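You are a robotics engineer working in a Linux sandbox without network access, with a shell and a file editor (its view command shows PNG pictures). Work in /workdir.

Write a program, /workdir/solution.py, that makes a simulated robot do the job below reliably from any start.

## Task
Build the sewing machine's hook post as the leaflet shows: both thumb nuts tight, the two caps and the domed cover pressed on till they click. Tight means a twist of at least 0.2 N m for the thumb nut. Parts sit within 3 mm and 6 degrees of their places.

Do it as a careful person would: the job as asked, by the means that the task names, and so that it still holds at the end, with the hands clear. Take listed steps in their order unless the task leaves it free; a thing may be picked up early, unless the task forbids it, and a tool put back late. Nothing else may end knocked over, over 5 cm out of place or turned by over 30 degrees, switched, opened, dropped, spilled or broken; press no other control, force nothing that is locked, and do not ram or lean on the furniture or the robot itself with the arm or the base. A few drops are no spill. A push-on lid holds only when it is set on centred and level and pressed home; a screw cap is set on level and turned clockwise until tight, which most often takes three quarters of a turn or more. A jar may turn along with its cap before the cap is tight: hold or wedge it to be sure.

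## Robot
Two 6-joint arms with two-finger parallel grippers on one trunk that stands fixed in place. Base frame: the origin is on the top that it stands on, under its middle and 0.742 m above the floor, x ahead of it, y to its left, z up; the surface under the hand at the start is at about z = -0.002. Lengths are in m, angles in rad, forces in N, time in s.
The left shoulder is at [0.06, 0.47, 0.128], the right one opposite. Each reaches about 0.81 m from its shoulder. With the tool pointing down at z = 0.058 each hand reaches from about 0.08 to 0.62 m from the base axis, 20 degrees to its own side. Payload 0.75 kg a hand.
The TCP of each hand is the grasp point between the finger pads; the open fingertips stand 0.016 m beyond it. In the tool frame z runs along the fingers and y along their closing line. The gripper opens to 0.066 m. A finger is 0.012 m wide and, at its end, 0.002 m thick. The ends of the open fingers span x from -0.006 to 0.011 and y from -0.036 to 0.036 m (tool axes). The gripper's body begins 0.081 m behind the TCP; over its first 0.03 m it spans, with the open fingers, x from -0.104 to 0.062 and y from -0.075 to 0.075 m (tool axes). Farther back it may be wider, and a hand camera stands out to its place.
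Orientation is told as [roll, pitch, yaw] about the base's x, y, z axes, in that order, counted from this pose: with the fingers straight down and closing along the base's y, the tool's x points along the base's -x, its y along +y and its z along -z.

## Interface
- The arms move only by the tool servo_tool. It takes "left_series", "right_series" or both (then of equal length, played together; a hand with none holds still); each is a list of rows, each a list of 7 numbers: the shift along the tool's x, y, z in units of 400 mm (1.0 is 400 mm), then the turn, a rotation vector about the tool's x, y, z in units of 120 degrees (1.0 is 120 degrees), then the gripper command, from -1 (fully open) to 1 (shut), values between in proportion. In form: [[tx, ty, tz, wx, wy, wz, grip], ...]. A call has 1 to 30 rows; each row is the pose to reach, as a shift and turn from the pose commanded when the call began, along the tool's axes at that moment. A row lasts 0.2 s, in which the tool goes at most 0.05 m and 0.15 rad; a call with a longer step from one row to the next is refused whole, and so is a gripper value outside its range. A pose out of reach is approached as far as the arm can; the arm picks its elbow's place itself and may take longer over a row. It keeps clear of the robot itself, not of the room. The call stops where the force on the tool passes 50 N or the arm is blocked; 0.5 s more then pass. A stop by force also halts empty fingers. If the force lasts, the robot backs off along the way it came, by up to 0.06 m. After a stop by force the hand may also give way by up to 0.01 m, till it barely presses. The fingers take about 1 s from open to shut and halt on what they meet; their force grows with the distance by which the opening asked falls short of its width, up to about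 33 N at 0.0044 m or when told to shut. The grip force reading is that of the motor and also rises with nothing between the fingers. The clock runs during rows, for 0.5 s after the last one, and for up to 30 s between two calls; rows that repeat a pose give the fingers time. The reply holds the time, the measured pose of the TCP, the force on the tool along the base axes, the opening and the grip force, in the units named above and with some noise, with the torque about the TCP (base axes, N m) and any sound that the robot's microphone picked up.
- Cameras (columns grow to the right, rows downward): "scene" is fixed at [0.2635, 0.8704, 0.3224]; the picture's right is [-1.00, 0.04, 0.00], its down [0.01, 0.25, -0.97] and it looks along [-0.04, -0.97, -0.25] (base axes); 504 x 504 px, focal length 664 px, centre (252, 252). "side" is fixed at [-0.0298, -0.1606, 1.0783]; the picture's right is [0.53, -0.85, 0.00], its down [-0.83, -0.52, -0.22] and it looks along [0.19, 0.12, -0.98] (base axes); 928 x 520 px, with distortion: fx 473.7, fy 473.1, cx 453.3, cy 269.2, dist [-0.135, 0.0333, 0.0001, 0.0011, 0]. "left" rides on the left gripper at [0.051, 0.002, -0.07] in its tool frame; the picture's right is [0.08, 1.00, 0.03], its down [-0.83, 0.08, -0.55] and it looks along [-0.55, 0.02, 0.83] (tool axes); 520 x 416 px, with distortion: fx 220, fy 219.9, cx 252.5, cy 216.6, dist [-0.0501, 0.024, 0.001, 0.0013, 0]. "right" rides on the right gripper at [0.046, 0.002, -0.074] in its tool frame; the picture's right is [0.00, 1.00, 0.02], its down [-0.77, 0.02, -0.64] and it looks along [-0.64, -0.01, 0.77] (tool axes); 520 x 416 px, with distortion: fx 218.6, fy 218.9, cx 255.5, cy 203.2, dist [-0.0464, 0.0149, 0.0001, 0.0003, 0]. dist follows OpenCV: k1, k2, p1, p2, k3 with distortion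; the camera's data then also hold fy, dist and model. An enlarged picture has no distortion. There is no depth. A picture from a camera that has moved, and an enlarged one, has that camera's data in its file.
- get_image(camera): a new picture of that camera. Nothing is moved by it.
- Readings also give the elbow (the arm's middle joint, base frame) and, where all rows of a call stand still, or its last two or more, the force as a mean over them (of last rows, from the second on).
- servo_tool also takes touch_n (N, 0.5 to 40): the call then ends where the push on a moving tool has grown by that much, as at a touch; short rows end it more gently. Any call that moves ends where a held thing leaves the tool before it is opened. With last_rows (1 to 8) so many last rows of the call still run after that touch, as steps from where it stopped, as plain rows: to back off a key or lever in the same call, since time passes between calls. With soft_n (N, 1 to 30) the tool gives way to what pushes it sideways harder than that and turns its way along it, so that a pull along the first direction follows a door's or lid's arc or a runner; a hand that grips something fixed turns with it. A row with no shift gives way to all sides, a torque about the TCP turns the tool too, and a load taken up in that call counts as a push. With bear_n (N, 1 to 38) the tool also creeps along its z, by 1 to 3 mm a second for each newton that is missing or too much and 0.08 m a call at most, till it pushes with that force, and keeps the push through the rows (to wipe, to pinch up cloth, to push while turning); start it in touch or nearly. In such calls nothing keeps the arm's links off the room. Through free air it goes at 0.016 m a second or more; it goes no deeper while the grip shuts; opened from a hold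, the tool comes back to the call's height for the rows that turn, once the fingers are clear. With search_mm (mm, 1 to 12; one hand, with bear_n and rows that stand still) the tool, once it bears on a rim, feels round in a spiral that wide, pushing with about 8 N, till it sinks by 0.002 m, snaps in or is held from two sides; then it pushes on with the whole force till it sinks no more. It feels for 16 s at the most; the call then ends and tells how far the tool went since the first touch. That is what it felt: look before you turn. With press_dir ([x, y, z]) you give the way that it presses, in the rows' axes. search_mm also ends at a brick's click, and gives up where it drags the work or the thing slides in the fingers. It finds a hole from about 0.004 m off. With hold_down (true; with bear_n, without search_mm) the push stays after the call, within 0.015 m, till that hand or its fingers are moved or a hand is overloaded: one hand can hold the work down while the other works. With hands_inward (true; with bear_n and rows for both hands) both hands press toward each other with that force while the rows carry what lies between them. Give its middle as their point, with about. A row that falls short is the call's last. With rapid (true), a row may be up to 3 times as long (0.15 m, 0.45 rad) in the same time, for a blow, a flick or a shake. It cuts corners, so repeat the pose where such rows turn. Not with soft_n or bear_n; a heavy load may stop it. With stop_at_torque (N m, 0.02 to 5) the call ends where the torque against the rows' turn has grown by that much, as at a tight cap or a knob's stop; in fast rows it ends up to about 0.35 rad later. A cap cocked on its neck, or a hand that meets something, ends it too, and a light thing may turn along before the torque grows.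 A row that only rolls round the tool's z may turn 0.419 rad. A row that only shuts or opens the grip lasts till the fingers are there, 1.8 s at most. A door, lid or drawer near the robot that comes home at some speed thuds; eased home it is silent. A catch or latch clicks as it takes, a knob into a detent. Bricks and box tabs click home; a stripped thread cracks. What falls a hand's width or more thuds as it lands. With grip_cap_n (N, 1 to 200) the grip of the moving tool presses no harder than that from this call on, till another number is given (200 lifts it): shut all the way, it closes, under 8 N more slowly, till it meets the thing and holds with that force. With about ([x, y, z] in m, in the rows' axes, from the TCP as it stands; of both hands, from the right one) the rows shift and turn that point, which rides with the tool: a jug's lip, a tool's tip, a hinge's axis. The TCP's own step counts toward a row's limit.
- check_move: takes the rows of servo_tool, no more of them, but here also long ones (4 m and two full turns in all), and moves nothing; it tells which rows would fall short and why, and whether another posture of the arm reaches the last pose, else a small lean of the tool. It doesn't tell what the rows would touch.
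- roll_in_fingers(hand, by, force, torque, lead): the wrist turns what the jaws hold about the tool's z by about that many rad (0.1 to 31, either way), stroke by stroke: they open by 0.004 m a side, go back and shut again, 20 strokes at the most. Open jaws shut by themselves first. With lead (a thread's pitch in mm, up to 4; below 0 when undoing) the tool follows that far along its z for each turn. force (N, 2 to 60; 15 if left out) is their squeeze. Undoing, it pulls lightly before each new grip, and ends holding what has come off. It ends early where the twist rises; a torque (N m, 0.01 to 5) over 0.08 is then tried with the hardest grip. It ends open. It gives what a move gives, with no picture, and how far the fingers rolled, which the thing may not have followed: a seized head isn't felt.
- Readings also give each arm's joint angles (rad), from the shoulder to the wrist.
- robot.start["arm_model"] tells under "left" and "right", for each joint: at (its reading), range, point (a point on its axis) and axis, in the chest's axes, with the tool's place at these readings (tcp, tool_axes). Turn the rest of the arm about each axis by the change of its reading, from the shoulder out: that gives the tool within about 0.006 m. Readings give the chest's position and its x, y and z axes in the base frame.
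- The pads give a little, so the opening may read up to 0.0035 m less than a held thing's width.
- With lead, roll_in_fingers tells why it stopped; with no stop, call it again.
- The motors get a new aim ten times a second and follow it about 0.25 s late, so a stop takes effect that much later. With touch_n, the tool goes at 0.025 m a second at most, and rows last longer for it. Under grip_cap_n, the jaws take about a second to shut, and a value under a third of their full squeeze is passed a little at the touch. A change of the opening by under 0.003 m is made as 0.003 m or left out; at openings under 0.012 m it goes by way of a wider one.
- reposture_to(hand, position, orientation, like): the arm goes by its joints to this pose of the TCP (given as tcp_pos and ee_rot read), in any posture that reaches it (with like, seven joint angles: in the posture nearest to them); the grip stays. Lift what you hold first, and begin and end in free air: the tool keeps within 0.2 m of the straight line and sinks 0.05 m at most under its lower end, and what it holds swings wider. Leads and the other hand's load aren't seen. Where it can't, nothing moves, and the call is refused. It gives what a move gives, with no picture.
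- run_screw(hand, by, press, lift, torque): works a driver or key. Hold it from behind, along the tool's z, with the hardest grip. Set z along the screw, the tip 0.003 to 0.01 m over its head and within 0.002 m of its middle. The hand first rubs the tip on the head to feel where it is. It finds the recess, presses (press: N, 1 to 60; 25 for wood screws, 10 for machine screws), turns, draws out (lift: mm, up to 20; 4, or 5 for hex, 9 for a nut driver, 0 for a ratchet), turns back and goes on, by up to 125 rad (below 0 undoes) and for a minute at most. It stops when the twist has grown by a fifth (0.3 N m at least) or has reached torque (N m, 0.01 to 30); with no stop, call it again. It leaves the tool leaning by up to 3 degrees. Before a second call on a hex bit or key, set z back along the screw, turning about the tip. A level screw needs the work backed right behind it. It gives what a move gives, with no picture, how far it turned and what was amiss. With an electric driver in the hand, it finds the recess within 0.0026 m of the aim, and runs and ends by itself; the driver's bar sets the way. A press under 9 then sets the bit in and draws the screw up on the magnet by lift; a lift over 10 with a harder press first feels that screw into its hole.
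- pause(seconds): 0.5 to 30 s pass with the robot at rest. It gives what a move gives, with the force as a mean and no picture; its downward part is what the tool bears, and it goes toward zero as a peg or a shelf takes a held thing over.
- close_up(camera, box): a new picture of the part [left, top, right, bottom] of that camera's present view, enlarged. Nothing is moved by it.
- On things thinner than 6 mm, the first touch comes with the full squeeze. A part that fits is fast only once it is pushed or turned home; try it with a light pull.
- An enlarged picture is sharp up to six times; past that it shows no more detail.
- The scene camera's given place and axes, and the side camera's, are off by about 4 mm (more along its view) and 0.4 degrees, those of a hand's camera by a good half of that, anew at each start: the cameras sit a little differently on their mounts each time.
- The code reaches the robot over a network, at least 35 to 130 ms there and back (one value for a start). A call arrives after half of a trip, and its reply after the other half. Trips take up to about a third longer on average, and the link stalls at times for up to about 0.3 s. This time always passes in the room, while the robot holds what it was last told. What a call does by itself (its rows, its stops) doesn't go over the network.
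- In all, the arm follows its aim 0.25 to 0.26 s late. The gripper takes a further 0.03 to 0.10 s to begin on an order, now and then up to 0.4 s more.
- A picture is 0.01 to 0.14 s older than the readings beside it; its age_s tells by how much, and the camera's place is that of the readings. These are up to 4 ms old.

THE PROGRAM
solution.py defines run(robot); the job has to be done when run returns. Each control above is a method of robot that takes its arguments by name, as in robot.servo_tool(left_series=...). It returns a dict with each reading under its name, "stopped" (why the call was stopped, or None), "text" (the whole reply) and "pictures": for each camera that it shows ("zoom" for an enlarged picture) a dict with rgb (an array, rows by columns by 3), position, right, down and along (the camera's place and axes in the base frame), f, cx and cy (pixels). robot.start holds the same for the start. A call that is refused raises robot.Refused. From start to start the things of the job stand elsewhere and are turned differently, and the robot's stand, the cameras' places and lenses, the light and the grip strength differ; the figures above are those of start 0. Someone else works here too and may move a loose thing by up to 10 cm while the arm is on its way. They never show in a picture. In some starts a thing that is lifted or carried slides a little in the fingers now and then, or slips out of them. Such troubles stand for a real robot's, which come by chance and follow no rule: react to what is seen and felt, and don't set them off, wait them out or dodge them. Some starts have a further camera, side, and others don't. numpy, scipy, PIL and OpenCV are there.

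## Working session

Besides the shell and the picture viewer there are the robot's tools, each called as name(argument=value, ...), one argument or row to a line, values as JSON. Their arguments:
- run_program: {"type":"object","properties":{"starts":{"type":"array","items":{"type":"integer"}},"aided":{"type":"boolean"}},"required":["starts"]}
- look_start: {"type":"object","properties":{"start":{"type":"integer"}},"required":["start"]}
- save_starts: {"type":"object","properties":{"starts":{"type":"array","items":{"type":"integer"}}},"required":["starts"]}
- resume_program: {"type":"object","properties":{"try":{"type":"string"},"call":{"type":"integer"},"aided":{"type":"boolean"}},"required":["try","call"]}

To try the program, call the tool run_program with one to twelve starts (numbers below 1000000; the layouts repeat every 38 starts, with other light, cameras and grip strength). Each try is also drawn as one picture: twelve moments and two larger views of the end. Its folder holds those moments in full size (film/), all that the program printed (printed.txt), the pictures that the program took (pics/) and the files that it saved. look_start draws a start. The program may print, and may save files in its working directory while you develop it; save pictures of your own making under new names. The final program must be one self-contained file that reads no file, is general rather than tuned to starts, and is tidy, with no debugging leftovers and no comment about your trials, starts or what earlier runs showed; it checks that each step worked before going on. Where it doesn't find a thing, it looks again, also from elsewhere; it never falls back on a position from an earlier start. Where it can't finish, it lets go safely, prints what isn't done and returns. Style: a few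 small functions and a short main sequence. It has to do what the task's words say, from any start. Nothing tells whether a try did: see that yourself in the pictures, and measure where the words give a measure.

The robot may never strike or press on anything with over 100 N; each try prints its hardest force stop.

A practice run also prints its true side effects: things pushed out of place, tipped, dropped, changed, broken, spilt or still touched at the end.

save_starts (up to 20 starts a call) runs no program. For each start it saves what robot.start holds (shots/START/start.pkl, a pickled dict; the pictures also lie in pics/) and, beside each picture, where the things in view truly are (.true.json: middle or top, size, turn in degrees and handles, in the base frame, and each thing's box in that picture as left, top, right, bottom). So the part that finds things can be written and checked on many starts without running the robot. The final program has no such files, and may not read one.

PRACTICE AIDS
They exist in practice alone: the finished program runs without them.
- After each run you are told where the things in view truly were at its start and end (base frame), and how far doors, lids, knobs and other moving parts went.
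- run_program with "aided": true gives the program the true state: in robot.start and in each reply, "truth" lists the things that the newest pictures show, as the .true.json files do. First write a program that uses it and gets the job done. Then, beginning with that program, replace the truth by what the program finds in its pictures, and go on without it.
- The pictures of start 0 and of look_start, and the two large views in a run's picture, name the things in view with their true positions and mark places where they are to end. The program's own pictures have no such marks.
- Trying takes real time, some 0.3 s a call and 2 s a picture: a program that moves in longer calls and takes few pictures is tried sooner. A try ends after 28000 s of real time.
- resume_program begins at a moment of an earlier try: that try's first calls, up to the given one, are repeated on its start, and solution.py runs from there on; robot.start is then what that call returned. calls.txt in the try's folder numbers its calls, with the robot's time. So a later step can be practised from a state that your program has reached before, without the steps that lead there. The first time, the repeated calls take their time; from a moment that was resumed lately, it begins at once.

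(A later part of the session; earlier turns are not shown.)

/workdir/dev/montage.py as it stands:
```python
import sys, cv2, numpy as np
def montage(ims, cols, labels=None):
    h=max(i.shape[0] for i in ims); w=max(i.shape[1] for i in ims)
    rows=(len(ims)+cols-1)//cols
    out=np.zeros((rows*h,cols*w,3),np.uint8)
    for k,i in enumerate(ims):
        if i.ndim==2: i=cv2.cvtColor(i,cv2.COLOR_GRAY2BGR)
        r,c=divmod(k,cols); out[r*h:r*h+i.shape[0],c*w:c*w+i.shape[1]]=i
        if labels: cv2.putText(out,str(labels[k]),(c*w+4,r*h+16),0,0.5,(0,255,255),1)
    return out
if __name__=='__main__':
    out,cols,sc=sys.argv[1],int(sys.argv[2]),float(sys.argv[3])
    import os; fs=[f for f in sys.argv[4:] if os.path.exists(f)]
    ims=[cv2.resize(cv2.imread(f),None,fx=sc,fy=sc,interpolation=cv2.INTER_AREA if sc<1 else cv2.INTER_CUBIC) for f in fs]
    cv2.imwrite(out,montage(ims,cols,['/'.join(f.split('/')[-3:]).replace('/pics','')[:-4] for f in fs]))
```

run_program(
  starts=[3818,3822,3825,3828,3829,3831,3833,3834,3835,3836],
)

```text
start 3818: the program ran to its end; ended at 1881 s after 1127 calls; force stops 1, the hardest at 50 N; side effects: none; picture: runs/047_start3818/film.png
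truly, at the start (base frame, m): flanged bush middle [0.273, 0.22, 0.007], turned 75.0 degrees; short feed shaft middle [0.358, 0.393, 0.067], turned -51.0 degrees; flanged bush middle [0.117, 0.285, 0.007], turned 34.0 degrees; long hook shaft middle [0.356, 0.313, 0.077], turned -101.0 degrees; post column middle [0.294, -0.285, 0.051], turned -64.0 degrees; head plate middle [0.134, -0.019, 0.008], turned -158.0 degrees; ball bearing middle [0.126, -0.115, -0.003], turned -93.0 degrees; rotary hook middle [0.127, 0.089, 0.007], turned 168.0 degrees; green bobbin middle [0.359, 0.16, -0.001], turned -38.0 degrees; feed wheel middle [0.206, 0.235, 0.012], turned 99.0 degrees; thumb nut middle [0.053, 0.178, 0.006], turned 31.0 degrees; thumb nut middle [0.024, 0.338, 0.006], turned 64.0 degrees; bobbin cap middle [0.161, -0.292, -0.002], turned -14.0 degrees; needle plate cap middle [0.35, 0.076, 0.0], turned -143.0 degrees; domed cover middle [0.166, -0.175, 0.014], turned -36.0 degrees; shaft block middle [0.357, 0.353, 0.008], turned -91.0 degrees
truly, at the end (base frame, m): flanged bush middle [0.258, 0.018, 0.017], turned 174.0 degrees; short feed shaft middle [0.255, 0.056, 0.074], turned -152.0 degrees; flanged bush middle [0.255, 0.056, 0.017], turned -125.0 degrees; long hook shaft middle [0.258, 0.018, 0.084], turned -123.0 degrees; post column middle [0.256, 0.037, 0.079], turned -86.0 degrees; head plate middle [0.257, 0.038, 0.145], turned -86.0 degrees; ball bearing middle [0.258, 0.019, 0.15], turned -19.0 degrees; rotary hook middle [0.258, 0.018, 0.167], turned -89.0 degrees; green bobbin middle [0.257, 0.019, 0.17], turned -118.0 degrees; feed wheel middle [0.256, 0.06, 0.162], turned 94.0 degrees; thumb nut middle [0.262, -0.045, 0.042], turned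 55.0 degrees; thumb nut middle [0.251, 0.119, 0.042], turned -117.0 degrees; bobbin cap middle [0.258, 0.018, 0.18], turned -130.0 degrees; needle plate cap middle [0.255, 0.06, 0.168], turned 94.0 degrees; domed cover middle [0.258, 0.019, 0.173], turned -67.0 degrees; shaft block middle [0.355, 0.354, 0.008], turned -92.0 degrees

start 3822: the program ran to its end; ended at 1961 s after 1139 calls; force stops 0; side effects: none; picture: runs/047_start3822/film.png
truly, at the start (base frame, m): flanged bush middle [0.281, -0.241, 0.012], turned 120.0 degrees; short feed shaft middle [0.458, 0.279, 0.076], turned 176.0 degrees; flanged bush middle [0.291, 0.544, 0.012], turned -133.0 degrees; long hook shaft middle [0.476, 0.362, 0.086], turned -156.0 degrees; post column middle [0.467, -0.225, 0.059], turned 106.0 degrees; head plate middle [0.318, 0.311, 0.014], turned 95.0 degrees; ball bearing middle [0.198, -0.265, 0.002], turned 58.0 degrees; rotary hook middle [0.254, 0.265, 0.012], turned -2.0 degrees; green bobbin middle [0.467, 0.1, 0.004], turned -124.0 degrees; feed wheel middle [0.233, -0.075, 0.018], turned 148.0 degrees; thumb nut middle [0.263, 0.083, 0.011], turned 102.0 degrees; thumb nut middle [0.185, 0.364, 0.011], turned -162.0 degrees; bobbin cap middle [0.262, 0.195, 0.003], turned -37.0 degrees; needle plate cap middle [0.188, -0.213, 0.006], turned -95.0 degrees; domed cover middle [0.348, -0.096, 0.02], turned 47.0 degrees; slotted block middle [0.234, -0.074, 0.005], turned -32.0 degrees
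truly, at the end (base frame, m): flanged bush middle [0.363, 0.094, 0.023], turned 58.0 degrees; short feed shaft middle [0.363, 0.133, 0.084], turned 119.0 degrees; flanged bush middle [0.363, 0.133, 0.023], turned -72.0 degrees; long hook shaft middle [0.363, 0.094, 0.094], turned 170.0 degrees; post column middle [0.363, 0.113, 0.088], turned 90.0 degrees; head plate middle [0.363, 0.114, 0.159], turned -90.0 degrees; ball bearing middle [0.363, 0.094, 0.164], turned -18.0 degrees; rotary hook middle [0.363, 0.094, 0.182], turned 66.0 degrees; green bobbin middle [0.363, 0.094, 0.185], turned -146.0 degrees; feed wheel middle [0.363, 0.137, 0.177], turned 90.0 degrees; thumb nut middle [0.363, 0.027, 0.049], turned 48.0 degrees; thumb nut middle [0.363, 0.201, 0.049], turned -153.0 degrees; bobbin cap middle [0.363, 0.094, 0.196], turned -126.0 degrees; needle plate cap middle [0.363, 0.137, 0.183], turned -90.0 degrees; domed cover middle [0.363, 0.093, 0.188], turned 105.0 degrees; shaft block middle [0.467, 0.321, 0.014], turned -102.0 degrees
the wheel is not seated

start 3825: the program ran to its end; ended at 2054 s after 1159 calls; force stops 7, the hardest at 50 N; side effects: none; picture: runs/047_start3825/film.png
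truly, at the start (base frame, m): flanged bush middle [0.283, 0.227, 0.011], turned 63.0 degrees; short feed shaft middle [0.385, 0.166, 0.071], turned 52.0 degrees; flanged bush middle [0.452, 0.252, 0.011], turned -106.0 degrees; long hook shaft middle [0.376, 0.245, 0.08], turned -129.0 degrees; post column middle [0.675, -0.333, 0.055], turned 48.0 degrees; head plate middle [0.459, -0.077, 0.013], turned 91.0 degrees; ball bearing middle [0.331, 0.096, 0.001], turned 82.0 degrees; rotary hook middle [0.206, -0.307, 0.011], turned 83.0 degrees; green bobbin middle [0.432, -0.202, 0.003], turned 90.0 degrees; feed wheel middle [0.421, 0.06, 0.016], turned 72.0 degrees; thumb nut middle [0.215, 0.285, 0.01], turned -78.0 degrees; thumb nut middle [0.483, 0.322, 0.01], turned 92.0 degrees; bobbin cap middle [0.296, -0.22, 0.002], turned -93.0 degrees; needle plate cap middle [0.224, 0.102, 0.005], turned 51.0 degrees; domed cover middle [0.32, -0.375, 0.018], turned 141.0 degrees; shaft block middle [0.38, 0.205, 0.013], turned -83.0 degrees
truly, at the end (base frame, m): flanged bush middle [0.35, -0.079, 0.021], turned -41.0 degrees; short feed shaft middle [0.344, -0.041, 0.078], turned -8.0 degrees; flanged bush middle [0.344, -0.042, 0.021], turned -71.0 degrees; long hook shaft middle [0.35, -0.079, 0.087], turned 137.0 degrees; post column middle [0.348, -0.06, 0.082], turned 100.0 degrees; head plate middle [0.347, -0.06, 0.148], turned -80.0 degrees; ball bearing middle [0.35, -0.079, 0.153], turned 24.0 degrees; rotary hook middle [0.35, -0.079, 0.169], turned -12.0 degrees; green bobbin middle [0.35, -0.079, 0.172], turned 55.0 degrees; feed wheel middle [0.345, -0.039, 0.165], turned -80.0 degrees; thumb nut middle [0.361, -0.14, 0.046], turned 35.0 degrees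; thumb nut middle [0.333, 0.02, 0.046], turned -86.0 degrees; bobbin cap middle [0.35, -0.079, 0.183], turned -20.0 degrees; needle plate cap middle [0.344, -0.039, 0.17], turned 99.0 degrees; domed cover middle [0.351, -0.079, 0.175], turned -82.0 degrees; shaft block middle [0.378, 0.209, 0.013], turned -84.0 degrees
the arm was stopped on its way
the arm was stopped on its way
the column is not where it was
the bearing is not where it was

start 3828: the program ran to its end; ended at 1834 s after 1061 calls; force stops 1, the hardest at 54 N; side effects: none; picture: runs/047_start3828/film.png
truly, at the start (base frame, m): flanged bush middle [0.304, 0.253, 0.013], turned -130.0 degrees; short feed shaft middle [0.214, -0.376, 0.07], turned -90.0 degrees; flanged bush middle [0.483, 0.118, 0.013], turned 165.0 degrees; long hook shaft middle [0.245, -0.445, 0.078], turned 62.0 degrees; post column middle [0.469, 0.279, 0.054], turned 87.0 degrees; head plate middle [0.392, -0.135, 0.014], turned 160.0 degrees; ball bearing middle [0.283, 0.064, 0.003], turned 137.0 degrees; rotary hook middle [0.444, 0.083, 0.013], turned 85.0 degrees; green bobbin middle [0.135, -0.089, 0.005], turned 96.0 degrees; feed wheel middle [0.396, 0.226, 0.018], turned 86.0 degrees; thumb nut middle [0.207, 0.087, 0.012], turned -75.0 degrees; thumb nut middle [0.278, 0.021, 0.012], turned -156.0 degrees; bobbin cap middle [0.196, -0.053, 0.004], turned -54.0 degrees; needle plate cap middle [0.298, 0.185, 0.007], turned 74.0 degrees; domed cover middle [0.439, -0.245, 0.019], turned -110.0 degrees; slotted block middle [0.397, 0.226, 0.006], turned -94.0 degrees
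truly, at the end (base frame, m): flanged bush middle [0.372, 0.057, 0.022], turned 123.0 degrees; short feed shaft middle [0.372, 0.057, 0.076], turned 22.0 degrees; flanged bush middle [0.367, 0.021, 0.022], turned 128.0 degrees; long hook shaft middle [0.367, 0.021, 0.085], turned -164.0 degrees; post column middle [0.37, 0.039, 0.08], turned 82.0 degrees; head plate middle [0.37, 0.038, 0.143], turned -98.0 degrees; ball bearing middle [0.367, 0.021, 0.147], turned 69.0 degrees; rotary hook middle [0.367, 0.021, 0.163], turned 134.0 degrees; green bobbin middle [0.367, 0.021, 0.166], turned 158.0 degrees; feed wheel middle [0.373, 0.059, 0.159], turned 82.0 degrees; thumb nut middle [0.38, 0.116, 0.046], turned 12.0 degrees; thumb nut middle [0.36, -0.037, 0.046], turned 72.0 degrees; bobbin cap middle [0.367, 0.021, 0.176], turned 8.0 degrees; needle plate cap middle [0.373, 0.059, 0.164], turned 82.0 degrees; domed cover middle [0.367, 0.021, 0.169], turned -83.0 degrees; shaft block middle [0.227, -0.413, 0.014], turned 113.0 degrees

start 3829: the program ran to its end; ended at 2110 s after 1313 calls; force stops 0; side effects: none; picture: runs/047_start3829/film.png
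truly, at the start (base frame, m): flanged bush middle [0.085, 0.268, 0.004], turned -117.0 degrees; short feed shaft middle [0.365, -0.283, 0.063], turned 118.0 degrees; flanged bush middle [0.232, 0.288, 0.004], turned -114.0 degrees; long hook shaft middle [0.289, -0.273, 0.072], turned 144.0 degrees; post column middle [0.319, 0.363, 0.047], turned -83.0 degrees; head plate middle [0.419, 0.223, 0.005], turned 107.0 degrees; ball bearing middle [0.21, -0.035, -0.006], turned -75.0 degrees; rotary hook middle [0.073, 0.113, 0.004], turned 27.0 degrees; green bobbin middle [0.202, -0.409, -0.004], turned 147.0 degrees; feed wheel middle [0.308, -0.134, 0.009], turned 24.0 degrees; thumb nut middle [0.289, 0.202, 0.003], turned 68.0 degrees; thumb nut middle [0.109, -0.176, 0.003], turned 22.0 degrees; bobbin cap middle [0.207, -0.13, -0.005], turned -80.0 degrees; needle plate cap middle [0.188, 0.048, -0.002], turned 177.0 degrees; domed cover middle [0.401, 0.109, 0.011], turned 60.0 degrees; shaft block middle [0.327, -0.278, 0.005], turned 173.0 degrees
truly, at the end (base frame, m): flanged bush middle [0.295, 0.053, 0.014], turned 48.0 degrees; short feed shaft middle [0.295, 0.053, 0.069], turned -139.0 degrees; flanged bush middle [0.297, 0.016, 0.014], turned 134.0 degrees; long hook shaft middle [0.297, 0.017, 0.078], turned -127.0 degrees; post column middle [0.296, 0.035, 0.074], turned -87.0 degrees; head plate middle [0.295, 0.036, 0.138], turned -86.0 degrees; ball bearing middle [0.297, 0.017, 0.142], turned -115.0 degrees; rotary hook middle [0.297, 0.017, 0.159], turned 95.0 degrees; green bobbin middle [0.297, 0.017, 0.162], turned 40.0 degrees; feed wheel middle [0.294, 0.057, 0.155], turned -86.0 degrees; thumb nut middle [0.292, 0.114, 0.038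], turned 41.0 degrees; thumb nut middle [0.3, -0.045, 0.038], turned 61.0 degrees; bobbin cap middle [0.297, 0.017, 0.172], turned -11.0 degrees; needle plate cap middle [0.294, 0.057, 0.16], turned 94.0 degrees; domed cover middle [0.297, 0.017, 0.165], turned 94.0 degrees; shaft block middle [0.324, -0.282, 0.005], turned 173.0 degrees
the bush is not where it was

start 3831: the program ran to its end; ended at 2088 s after 1256 calls; force stops 0; side effects: none; picture: runs/047_start3831/film.png
truly, at the start (base frame, m): flanged bush middle [0.143, 0.214, 0.007], turned -145.0 degrees; short feed shaft middle [0.467, -0.166, 0.072], turned 162.0 degrees; flanged bush middle [0.227, 0.187, 0.007], turned 147.0 degrees; long hook shaft middle [0.476, -0.251, 0.082], turned 106.0 degrees; post column middle [0.402, 0.364, 0.055], turned 105.0 degrees; head plate middle [0.334, -0.264, 0.009], turned -71.0 degrees; ball bearing middle [0.54, -0.267, -0.003], turned 66.0 degrees; rotary hook middle [0.298, -0.174, 0.007], turned 127.0 degrees; green bobbin middle [0.251, -0.077, -0.001], turned -50.0 degrees; feed wheel middle [0.149, -0.221, 0.013], turned -82.0 degrees; thumb nut middle [0.047, -0.251, 0.006], turned 124.0 degrees; thumb nut middle [0.241, 0.429, 0.006], turned 7.0 degrees; bobbin cap middle [0.404, 0.067, -0.002], turned -88.0 degrees; needle plate cap middle [0.378, -0.134, 0.001], turned 81.0 degrees; domed cover middle [0.294, 0.282, 0.015], turned -81.0 degrees; shaft block middle [0.471, -0.209, 0.009], turned 96.0 degrees
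truly, at the end (base frame, m): flanged bush middle [0.321, 0.067, 0.018], turned 16.0 degrees; short feed shaft middle [0.321, 0.067, 0.08], turned 120.0 degrees; flanged bush middle [0.326, 0.027, 0.018], turned 46.0 degrees; long hook shaft middle [0.326, 0.027, 0.09], turned 114.0 degrees; post column middle [0.324, 0.046, 0.085], turned 96.0 degrees; head plate middle [0.324, 0.047, 0.156], turned -84.0 degrees; rotary hook middle [0.326, 0.027, 0.179], turned -143.0 degrees; green bobbin middle [0.326, 0.027, 0.182], turned -79.0 degrees; feed wheel middle [0.321, 0.07, 0.174], turned -85.0 degrees; thumb nut middle [0.333, -0.04, 0.045], turned 73.0 degrees; thumb nut middle [0.314, 0.135, 0.045], turned -118.0 degrees; bobbin cap middle [0.326, 0.027, 0.194], turned -22.0 degrees; needle plate cap middle [0.322, 0.07, 0.18], turned 95.0 degrees; domed cover middle [0.326, 0.027, 0.186], turned 81.0 degrees; slotted block middle [0.147, -0.224, 0.0], turned 98.0 degrees; shaft block middle [0.469, -0.21, 0.009], turned 96.0 degrees
the bush is not where it was

start 3833: the program ran to its end; ended at 2050 s after 1148 calls; force stops 1, the hardest at 50 N; side effects: none; picture: runs/047_start3833/film.png
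truly, at the start (base frame, m): flanged bush middle [0.481, 0.085, 0.004], turned 161.0 degrees; short feed shaft middle [0.476, 0.192, 0.063], turned 105.0 degrees; flanged bush middle [0.259, 0.104, 0.004], turned -7.0 degrees; long hook shaft middle [0.516, 0.26, 0.072], turned -159.0 degrees; post column middle [0.293, -0.261, 0.047], turned -102.0 degrees; head plate middle [0.35, 0.221, 0.005], turned 37.0 degrees; ball bearing middle [0.244, -0.052, -0.006], turned 170.0 degrees; rotary hook middle [0.215, 0.182, 0.004], turned 22.0 degrees; green bobbin middle [0.217, -0.404, -0.004], turned 105.0 degrees; feed wheel middle [0.471, -0.053, 0.009], turned 154.0 degrees; thumb nut middle [0.304, 0.13, 0.003], turned 128.0 degrees; thumb nut middle [0.171, 0.01, 0.003], turned 65.0 degrees; bobbin cap middle [0.112, -0.236, -0.005], turned 124.0 degrees; needle plate cap middle [0.605, 0.279, -0.003], turned 90.0 degrees; domed cover middle [0.164, -0.168, 0.011], turned -64.0 degrees; slotted block middle [0.471, -0.052, -0.003], turned -26.0 degrees
truly, at the end (base frame, m): flanged bush middle [0.365, 0.051, 0.013], turned 87.0 degrees; short feed shaft middle [0.365, 0.051, 0.07], turned 41.0 degrees; flanged bush middle [0.36, 0.014, 0.013], turned -73.0 degrees; long hook shaft middle [0.36, 0.014, 0.079], turned -174.0 degrees; post column middle [0.363, 0.033, 0.075], turned -98.0 degrees; head plate middle [0.363, 0.033, 0.14], turned -98.0 degrees; ball bearing middle [0.36, 0.015, 0.144], turned -139.0 degrees; rotary hook middle [0.36, 0.015, 0.161], turned 83.0 degrees; green bobbin middle [0.36, 0.014, 0.164], turned 3.0 degrees; feed wheel middle [0.366, 0.055, 0.157], turned -98.0 degrees; thumb nut middle [0.351, -0.048, 0.038], turned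 34.0 degrees; thumb nut middle [0.374, 0.112, 0.038], turned -110.0 degrees; bobbin cap middle [0.36, 0.015, 0.174], turned 20.0 degrees; needle plate cap middle [0.366, 0.055, 0.162], turned 82.0 degrees; domed cover middle [0.36, 0.015, 0.167], turned -84.0 degrees; shaft block middle [0.488, 0.231, 0.005], turned -121.0 degrees

start 3834: the program ran to its end; ended at 2029 s after 1186 calls; force stops 1, the hardest at 50 N; side effects: none; picture: runs/047_start3834/film.png
truly, at the start (base frame, m): flanged bush middle [0.184, -0.112, 0.007], turned 165.0 degrees; short feed shaft middle [0.395, 0.217, 0.065], turned -80.0 degrees; flanged bush middle [0.437, -0.076, 0.007], turned 36.0 degrees; long hook shaft middle [0.402, 0.293, 0.074], turned 102.0 degrees; post column middle [0.356, -0.382, 0.049], turned -52.0 degrees; head plate middle [0.197, -0.286, 0.009], turned 53.0 degrees; ball bearing middle [0.376, -0.495, -0.002], turned 126.0 degrees; rotary hook middle [0.267, 0.266, 0.007], turned -125.0 degrees; green bobbin middle [0.266, -0.134, -0.001], turned 111.0 degrees; feed wheel middle [0.438, 0.077, 0.012], turned -43.0 degrees; thumb nut middle [0.156, 0.287, 0.006], turned 7.0 degrees; thumb nut middle [0.208, 0.099, 0.006], turned 87.0 degrees; bobbin cap middle [0.197, -0.039, -0.001], turned 164.0 degrees; needle plate cap middle [0.077, 0.259, 0.001], turned -108.0 degrees; domed cover middle [0.261, 0.155, 0.014], turned -97.0 degrees; slotted block middle [0.436, 0.076, 0.001], turned 137.0 degrees
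truly, at the end (base frame, m): flanged bush middle [0.344, -0.038, 0.017], turned -117.0 degrees; short feed shaft middle [0.343, -0.039, 0.072], turned -50.0 degrees; flanged bush middle [0.346, -0.074, 0.017], turned 106.0 degrees; long hook shaft middle [0.345, -0.075, 0.08], turned 38.0 degrees; post column middle [0.344, -0.057, 0.076], turned 94.0 degrees; head plate middle [0.344, -0.057, 0.139], turned -86.0 degrees; ball bearing middle [0.345, -0.075, 0.143], turned 76.0 degrees; rotary hook middle [0.345, -0.075, 0.159], turned -71.0 degrees; green bobbin middle [0.345, -0.076, 0.162], turned -176.0 degrees; feed wheel middle [0.342, -0.037, 0.155], turned -86.0 degrees; thumb nut middle [0.34, 0.022, 0.04], turned -16.0 degrees; thumb nut middle [0.35, -0.134, 0.04], turned -112.0 degrees; bobbin cap middle [0.345, -0.075, 0.172], turned -156.0 degrees; needle plate cap middle [0.343, -0.036, 0.16], turned 94.0 degrees; domed cover middle [0.345, -0.075, 0.165], turned -71.0 degrees; shaft block middle [0.394, 0.256, 0.009], turned -96.0 degrees
the bush is not where it was
the column has slipped out of the fingers

start 3835: the program ran to its end; ended at 2077 s after 1189 calls; force stops 0; side effects: none; picture: runs/047_start3835/film.png
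truly, at the start (base frame, m): flanged bush middle [0.153, -0.015, 0.009], turned 128.0 degrees; short feed shaft middle [0.443, 0.175, 0.069], turned -57.0 degrees; flanged bush middle [0.179, 0.355, 0.009], turned -31.0 degrees; long hook shaft middle [0.408, 0.246, 0.079], turned 91.0 degrees; post column middle [0.345, -0.498, 0.053], turned 27.0 degrees; head plate middle [0.433, 0.028, 0.011], turned 105.0 degrees; ball bearing middle [0.059, -0.304, -0.001], turned -62.0 degrees; rotary hook middle [0.197, -0.292, 0.009], turned -68.0 degrees; green bobbin middle [0.175, 0.069, 0.001], turned -43.0 degrees; feed wheel middle [0.326, 0.181, 0.015], turned 100.0 degrees; thumb nut middle [0.234, 0.119, 0.008], turned 73.0 degrees; thumb nut middle [0.24, 0.239, 0.008], turned -138.0 degrees; bobbin cap middle [0.241, -0.092, 0.0], turned 10.0 degrees; needle plate cap middle [0.418, -0.15, 0.003], turned -88.0 degrees; domed cover middle [0.326, -0.209, 0.017], turned 112.0 degrees; slotted block middle [0.327, 0.182, 0.003], turned -80.0 degrees
truly, at the end (base frame, m): flanged bush middle [0.333, -0.038, 0.019], turned 64.0 degrees; short feed shaft middle [0.334, 0.0, 0.076], turned -129.0 degrees; flanged bush middle [0.334, -0.001, 0.019], turned 77.0 degrees; long hook shaft middle [0.333, -0.038, 0.086], turned 98.0 degrees; post column middle [0.333, -0.019, 0.081], turned 89.0 degrees; head plate middle [0.333, -0.019, 0.147], turned -91.0 degrees; ball bearing middle [0.333, -0.038, 0.151], turned 123.0 degrees; rotary hook middle [0.333, -0.038, 0.168], turned 44.0 degrees; green bobbin middle [0.332, -0.038, 0.171], turned -28.0 degrees; feed wheel middle [0.334, 0.003, 0.164], turned -92.0 degrees; thumb nut middle [0.331, -0.101, 0.044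], turned -5.0 degrees; thumb nut middle [0.335, 0.062, 0.044], turned -14.0 degrees; bobbin cap middle [0.333, -0.038, 0.182], turned 70.0 degrees; needle plate cap middle [0.334, 0.003, 0.169], turned -91.0 degrees; domed cover middle [0.333, -0.037, 0.174], turned -77.0 degrees; slotted block middle [0.324, 0.185, 0.003], turned -80.0 degrees
the bobbin seems to lie where no hand can take it

start 3836: the program ran to its end; ended at 2065 s after 1220 calls; force stops 0; side effects: none; picture: runs/047_start3836/film.png
truly, at the start (base frame, m): flanged bush middle [0.379, 0.297, 0.003], turned 48.0 degrees; short feed shaft middle [0.276, -0.412, 0.059], turned -80.0 degrees; flanged bush middle [0.266, 0.325, 0.003], turned 160.0 degrees; long hook shaft middle [0.295, -0.34, 0.068], turned -81.0 degrees; post column middle [0.442, 0.168, 0.044], turned 75.0 degrees; head plate middle [0.156, -0.328, 0.004], turned -114.0 degrees; ball bearing middle [0.347, -0.241, -0.007], turned -49.0 degrees; rotary hook middle [0.396, -0.049, 0.003], turned 80.0 degrees; green bobbin middle [0.089, -0.009, -0.005], turned 36.0 degrees; feed wheel middle [0.368, -0.129, 0.008], turned 62.0 degrees; thumb nut middle [0.194, 0.063, 0.002], turned -83.0 degrees; thumb nut middle [0.505, 0.201, 0.002], turned 45.0 degrees; bobbin cap middle [0.218, -0.018, -0.006], turned 143.0 degrees; needle plate cap middle [0.446, 0.005, -0.003], turned 60.0 degrees; domed cover middle [0.114, -0.197, 0.01], turned -77.0 degrees; slotted block middle [0.37, -0.13, -0.003], turned -116.0 degrees
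truly, at the end (base frame, m): flanged bush middle [0.288, -0.102, 0.012], turned -75.0 degrees; short feed shaft middle [0.296, -0.067, 0.066], turned 70.0 degrees; flanged bush middle [0.296, -0.067, 0.012], turned 25.0 degrees; long hook shaft middle [0.288, -0.102, 0.075], turned -120.0 degrees; post column middle [0.292, -0.085, 0.07], turned 78.0 degrees; head plate middle [0.292, -0.084, 0.132], turned -102.0 degrees; ball bearing middle [0.288, -0.102, 0.136], turned 76.0 degrees; rotary hook middle [0.288, -0.102, 0.152], turned 124.0 degrees; green bobbin middle [0.289, -0.101, 0.155], turned -84.0 degrees; feed wheel middle [0.295, -0.064, 0.148], turned 78.0 degrees; thumb nut middle [0.275, -0.16, 0.035], turned 6.0 degrees; thumb nut middle [0.309, -0.01, 0.035], turned 63.0 degrees; bobbin cap middle [0.288, -0.102, 0.165], turned -155.0 degrees; needle plate cap middle [0.296, -0.064, 0.153], turned 78.0 degrees; domed cover middle [0.289, -0.102, 0.158], turned -58.0 degrees; shaft block middle [0.282, -0.377, 0.004], turned -104.0 degrees
```

```bash
cd /workdir && cmp solution.py /tmp/final_047.py && echo same; cp -r dev/src dev/src_047; python3 dev/montage.py /tmp/m.png 5 0.75 runs/047_*/film/11*
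```

```text
same
```

View /tmp/m.png

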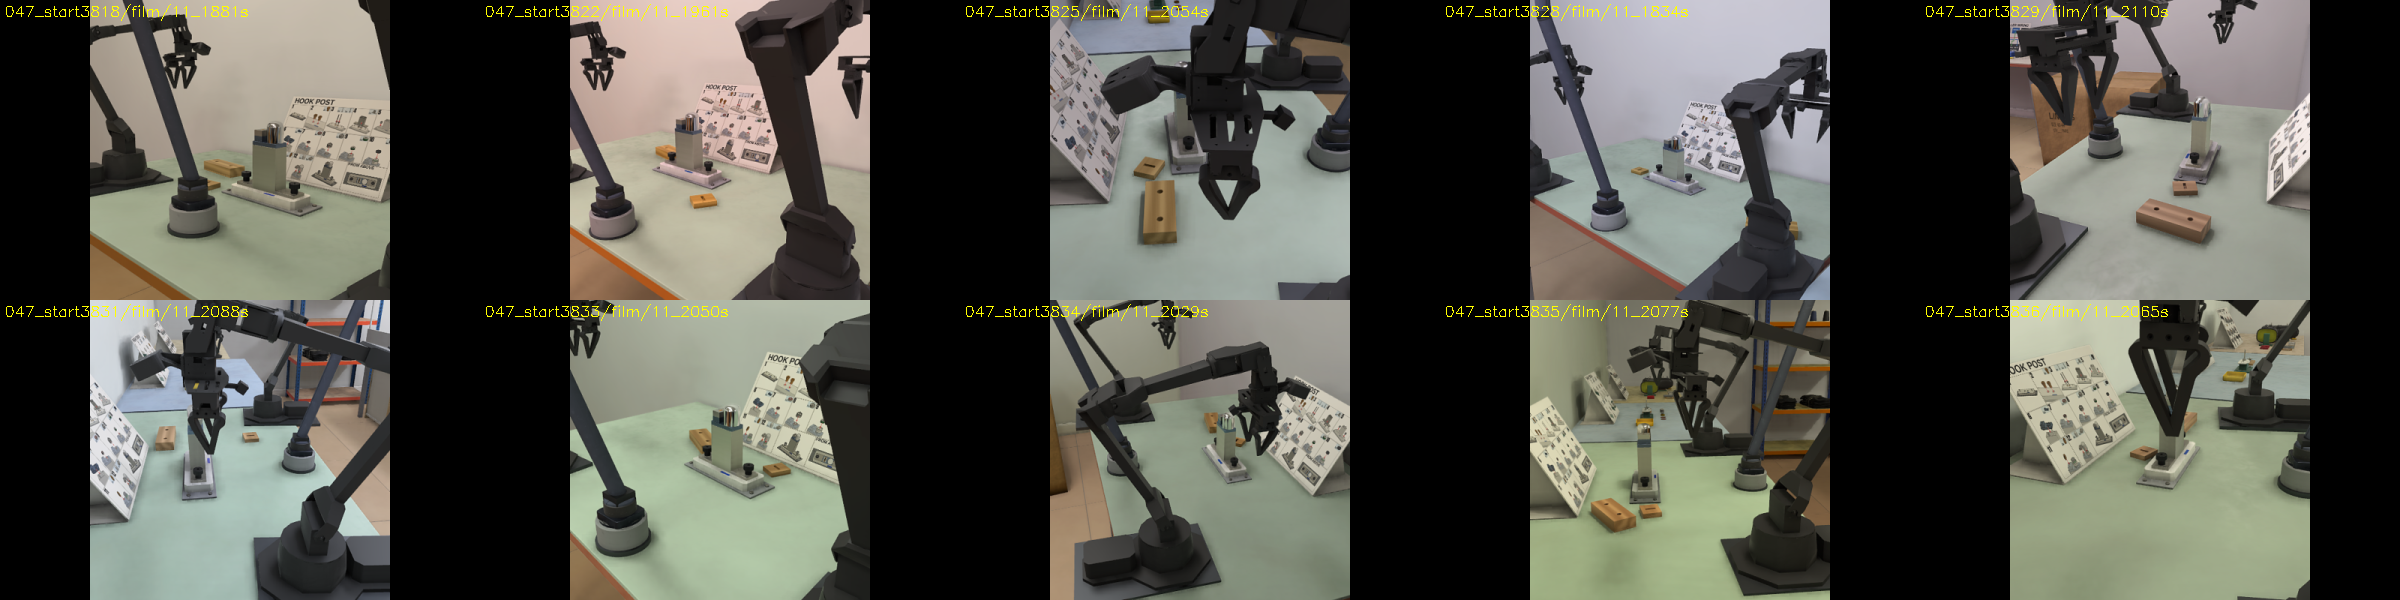

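View /workdir/runs/047_start3825/film.png

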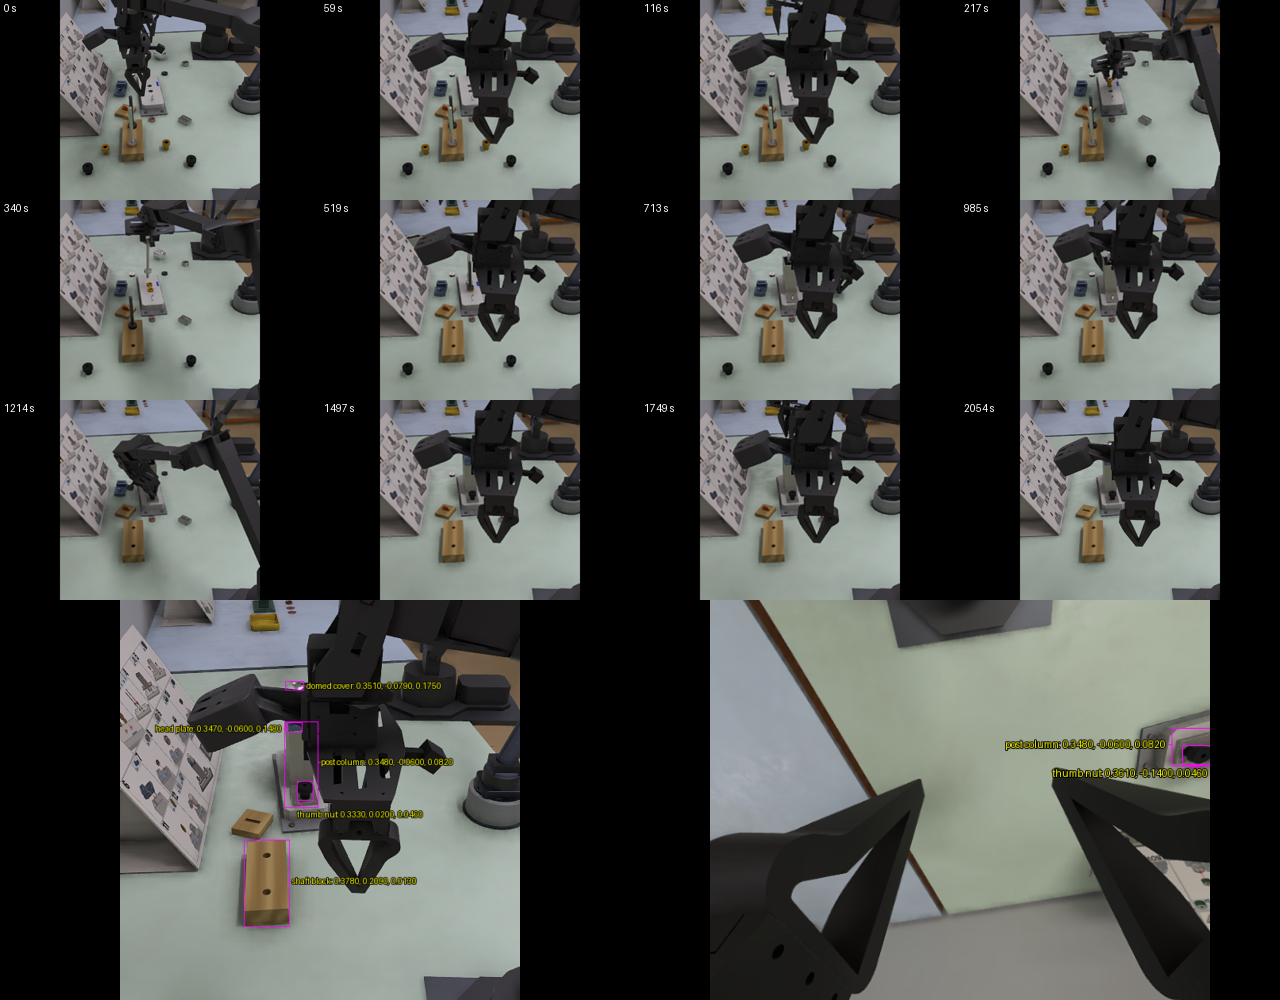

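```bash
cd /workdir && awk '$2>440 && $2<600' runs/047_start3825/calls.txt | awk '{printf "%s:%s:%s ", $1,$2,substr($4,1,1)}'; echo; P=runs/047_start3831/pics; N=$(ls $P | grep -c png); L=$(ls $P | grep png | sort -n | tail -78 | head -24 | sed "s#^#$P/#"); python3 dev/montage.py /tmp/m.png 6 0.5 $L
```

```text
258:442.1:s 259:444.3:s 260:446.5:s 261:448.7:s 262:450.5:s 263:450.6:c 264:451.6:s 265:454.6:s 266:456.0:s 267:456.1:c 268:459.6:s 269:462.0:s 270:465.1:s 271:466.4:s 272:468.4:s 273:468.5:c 274:471.0:s 275:472.8:s 276:472.8:c 277:474.4:s 278:475.8:s 279:477.8:s 280:479.1:s 281:480.6:s 282:483.9:s 283:483.9:c 284:485.7:s 285:487.3:s 286:488.9:s 287:491.1:s 288:493.1:s 289:497.2:s 290:498.9:s 291:500.6:s 292:501.6:s 293:504.6:s 294:505.6:s 295:507.1:s 296:508.5:s 297:509.9:s 298:510.0:c 299:511.1:s 300:514.0:s 301:514.9:s 302:518.7:s 303:518.8:c 304:519.0:c 305:519.1:c 306:519.3:c 307:519.4:c 308:519.5:c 309:519.6:c 310:519.8:c 311:519.9:c 312:520.0:c 313:525.8:s 314:525.9:c 315:526.1:c 316:526.2:c 317:526.3:c 318:526.5:c 319:526.6:c 320:526.7:c 321:526.8:c 322:526.9:c 323:527.0:c 324:531.7:s 325:533.7:s 326:533.8:c 327:536.3:s 328:537.7:s 329:537.7:c 330:539.6:s 331:541.6:s 332:543.0:s 333:544.5:s 334:547.7:s 335:547.8:c 336:552.4:s 337:555.0:s 338:555.1:c 339:557.5:s 340:558.9:s 341:565.5:s 342:566.7:s 343:568.1:s 344:568.2:c 345:569.6:s 346:571.1:s 347:572.5:s 348:573.9:s 349:575.3:s 350:576.7:s 351:578.9:s 352:581.1:s 353:583.3:s 354:585.5:s 355:587.7:s 356:589.9:s 357:592.1:s 358:594.3:s 359:596.5:s 360:598.7:s 
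```

View /tmp/m.png

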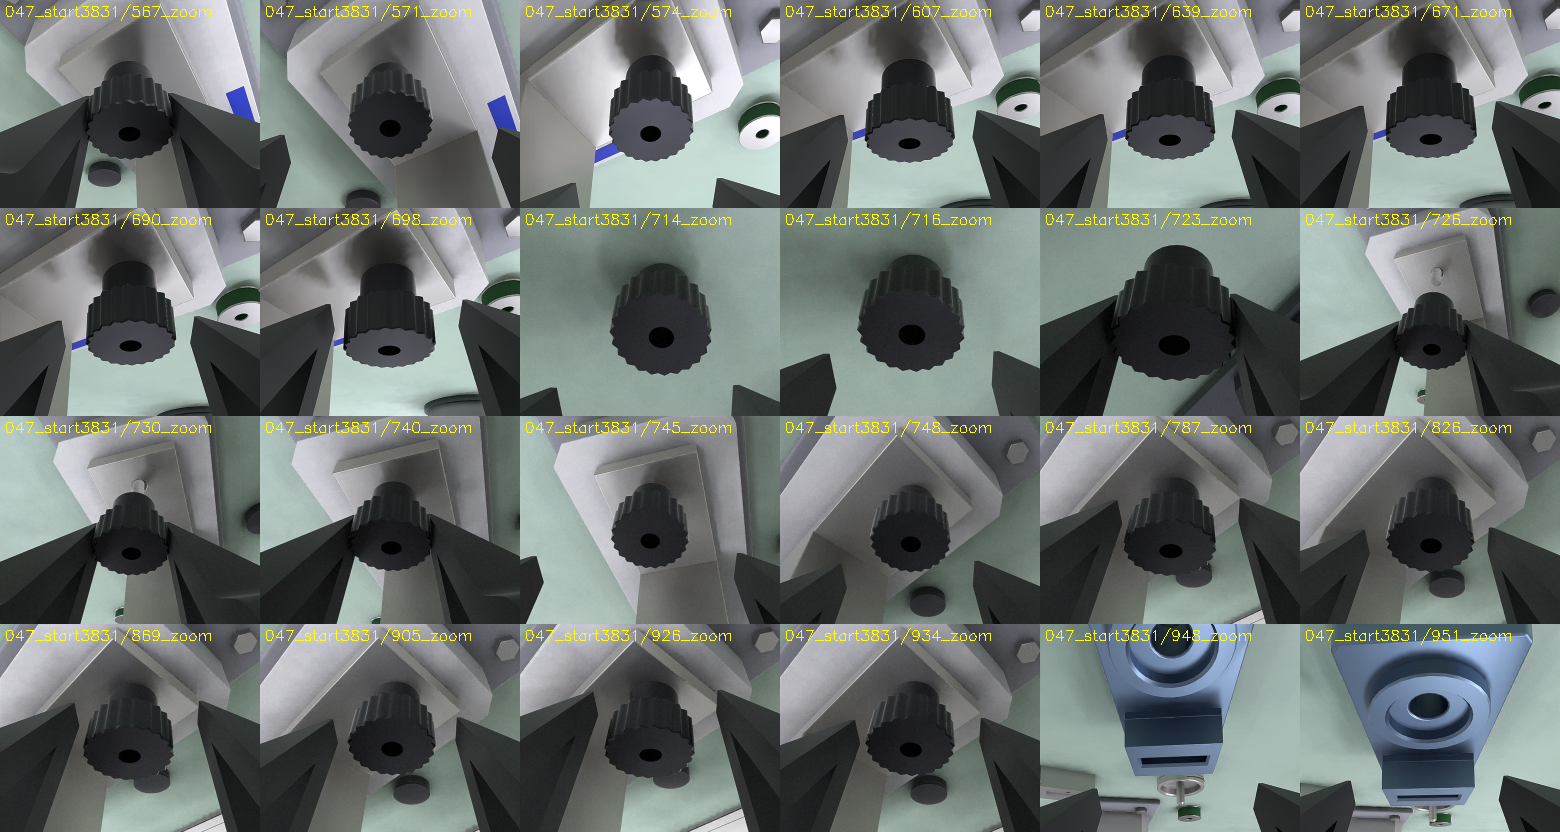

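```bash
cd /workdir && P=runs/047_start3831/pics; L=$(ls $P | grep png | sort -n | tail -50 | head -18 | sed "s#^#$P/#"); Q=runs/047_start3825/pics; ls $Q | grep png | sort -n | awk -F_ '$1>=285 && $1<=380' | tr '\n' ' '; python3 dev/montage.py /tmp/m.png 6 0.5 $L $(ls $P | grep png | sort -n | tail -2 | sed "s#^#$P/#")
```

```text
298_zoom.png 302_zoom.png 309_zoom.png 312_zoom.png 319_zoom.png 335_zoom.png 340_zoom.png 341_zoom.png 342_zoom.png 344_zoom.png 345_zoom.png 346_zoom.png 347_zoom.png 348_zoom.png 349_zoom.png 350_zoom.png 352_zoom.png 353_zoom.png 354_zoom.png 355_zoom.png 356_zoom.png 357_zoom.png 358_zoom.png 359_zoom.png 360_zoom.png 361_zoom.png 364_zoom.png 367_zoom.png 374_zoom.png 377_zoom.png 
```

View /tmp/m.png

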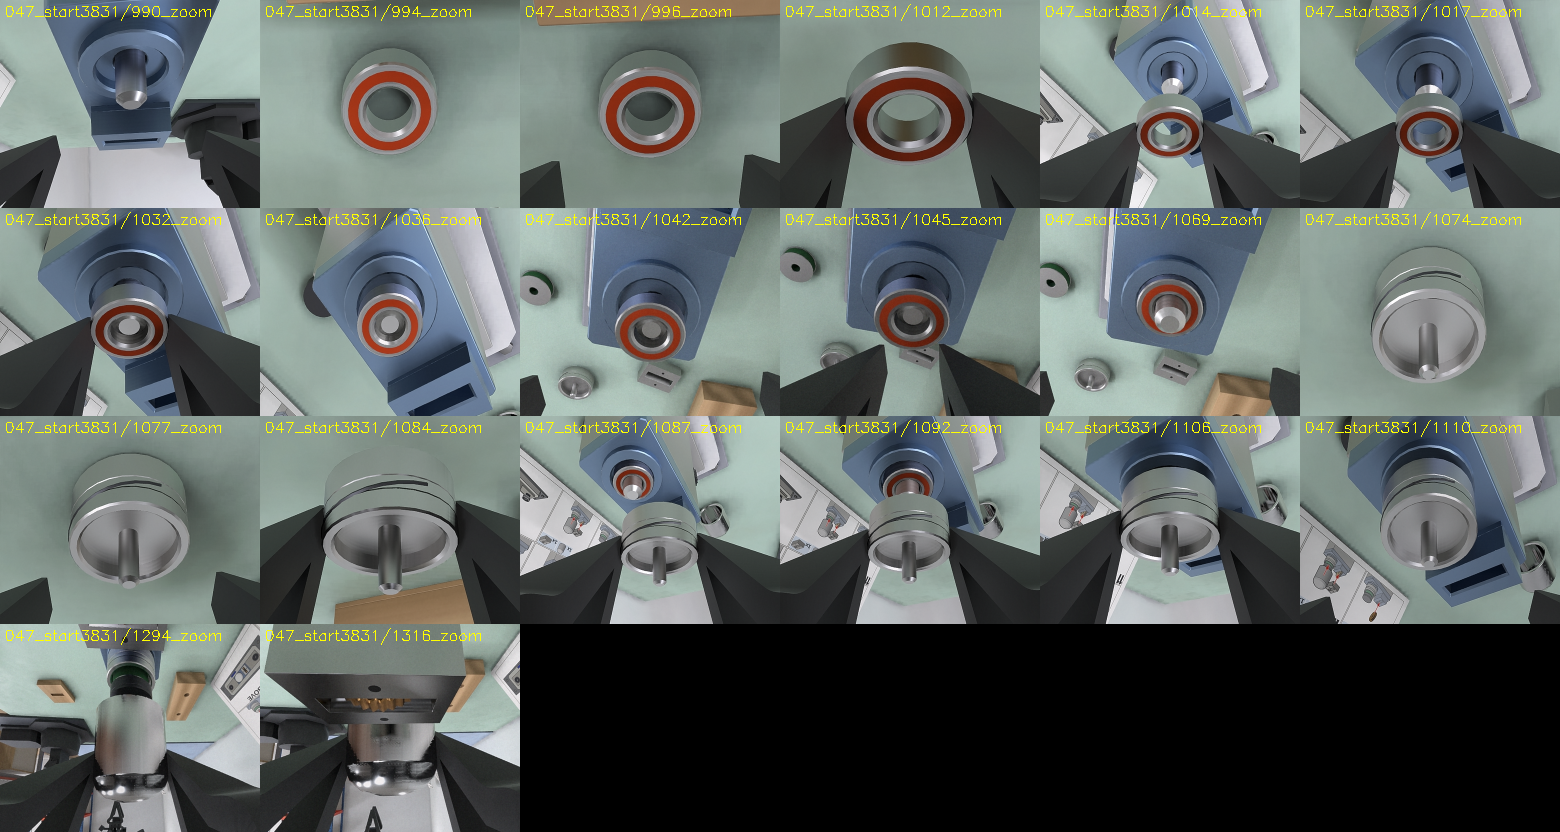

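```bash
cd /workdir && cat > solution.py <<'E'
def run(robot):
    print("\n".join(l for l in robot.start["text"].split("\n") if not l.startswith(("left", "chest"))))
    for cam in "right", "side":
        try:
            r = robot.get_image(camera=cam)
            print([t for t in r.get("truth", []) if "column" in str(t) or "leaflet" in str(t)])
        except robot.Refused:
            pass
    r = robot.pause(seconds=1.0)
    print(r["right_force"])
E
```

```text
(no output)
```

resume_program(
  try="047_start3825",
  call=285,
  aided=true,
)

```text
start 3825: the program ran to its end; ended at 489 s after 3 calls; force stops 2, the hardest at 50 N; side effects: post column is still touched; picture: runs/048_start3825/film.png
truly, at the start (base frame, m): flanged bush middle [0.283, 0.227, 0.011], turned 63.0 degrees; short feed shaft middle [0.385, 0.166, 0.071], turned 52.0 degrees; flanged bush middle [0.452, 0.252, 0.011], turned -106.0 degrees; long hook shaft middle [0.376, 0.245, 0.08], turned -129.0 degrees; post column middle [0.675, -0.333, 0.055], turned 48.0 degrees; head plate middle [0.459, -0.077, 0.013], turned 91.0 degrees; ball bearing middle [0.331, 0.096, 0.001], turned 82.0 degrees; rotary hook middle [0.206, -0.307, 0.011], turned 83.0 degrees; green bobbin middle [0.432, -0.202, 0.003], turned 90.0 degrees; feed wheel middle [0.421, 0.06, 0.016], turned 72.0 degrees; thumb nut middle [0.215, 0.285, 0.01], turned -78.0 degrees; thumb nut middle [0.483, 0.322, 0.01], turned 92.0 degrees; bobbin cap middle [0.296, -0.22, 0.002], turned -93.0 degrees; needle plate cap middle [0.224, 0.102, 0.005], turned 51.0 degrees; domed cover middle [0.32, -0.375, 0.018], turned 141.0 degrees; shaft block middle [0.38, 0.205, 0.013], turned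 -83.0 degrees
truly, at the end (base frame, m): flanged bush middle [0.351, -0.079, 0.021], turned -41.0 degrees; short feed shaft middle [0.344, -0.042, 0.078], turned -8.0 degrees; flanged bush middle [0.344, -0.042, 0.021], turned -71.0 degrees; long hook shaft middle [0.351, -0.078, 0.087], turned 137.0 degrees; post column middle [0.657, -0.362, 0.063], turned 46.0 degrees; head plate middle [0.459, -0.077, 0.013], turned 91.0 degrees; ball bearing middle [0.331, 0.096, 0.001], turned 82.0 degrees; rotary hook middle [0.206, -0.307, 0.011], turned 83.0 degrees; green bobbin middle [0.432, -0.202, 0.003], turned 90.0 degrees; feed wheel middle [0.421, 0.06, 0.016], turned 72.0 degrees; thumb nut middle [0.215, 0.285, 0.01], turned -78.0 degrees; thumb nut middle [0.483, 0.322, 0.01], turned 92.0 degrees; bobbin cap middle [0.296, -0.22, 0.002], turned -93.0 degrees; needle plate cap middle [0.224, 0.102, 0.005], turned 51.0 degrees; domed cover middle [0.32, -0.375, 0.018], turned 141.0 degrees; leaflet middle [0.597, -0.018, 0.127], turned -85.0 degrees
time_s: 487.3
right_tcp_pos: [0.6591, -0.3547, 0.1069]
right_ee_rot: [0.019, -0.616, 0.868]
right_force: [-2.4, -0.2, -2.1]
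right_ft_torque: [-0.03, -0.15, 0.01]
right_width: 0.0413
right_grip_force: 33.2
right_joint angles: [0.047, 0.67, 0.0, 1.087, 0.538, 1.016, -1.03]
right_elbow: [0.2931, -0.4589, 0.3258]
right joints allow a turn about the tool's z of: [4.014, -1.92]
stops so far: 2, the hardest at 50 N
stopped in row 4 (right hand): the force on the tool passed its limit at 50 N (the readings are from after the stop); the commanded pose is now the measured one
[{'name': 'post column', 'centre': [0.657, -0.362, 0.063], 'size': [0.192, 0.042, 0.114], 'yaw': 46.0, 'tilt': 6, 'foot_top_z': [-0.002, 0.128]}, {'name': 'leaflet', 'centre': [0.597, -0.018, 0.127], 'size': [0.409, 0.187, 0.258], 'yaw': -85.0, 'tilt': 0, 'foot_top_z': [-0.002, 0.256]}]
[{'name': 'post column', 'centre': [0.657, -0.362, 0.063], 'size': [0.192, 0.042, 0.114], 'yaw': 46.0, 'tilt': 6, 'foot_top_z': [-0.002, 0.128]}, {'name': 'leaflet', 'centre': [0.597, -0.018, 0.127], 'size': [0.409, 0.187, 0.258], 'yaw': -85.0, 'tilt': 0, 'foot_top_z': [-0.002, 0.256]}]
[-3.2, 0.0, -1.6]
```

```bash
cd /workdir && cp /tmp/final_047.py solution.py; R=$(ls -d runs/048*); Q=runs/047_start3825/pics; python3 dev/montage.py /tmp/m.png 4 0.6 $(ls $R/pics/*.png | tail -2) $Q/312_zoom.png $Q/319_zoom.png $Q/335_zoom.png $Q/340_zoom.png $Q/364_zoom.png $R/film/11*
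```

```text
(no output)
```

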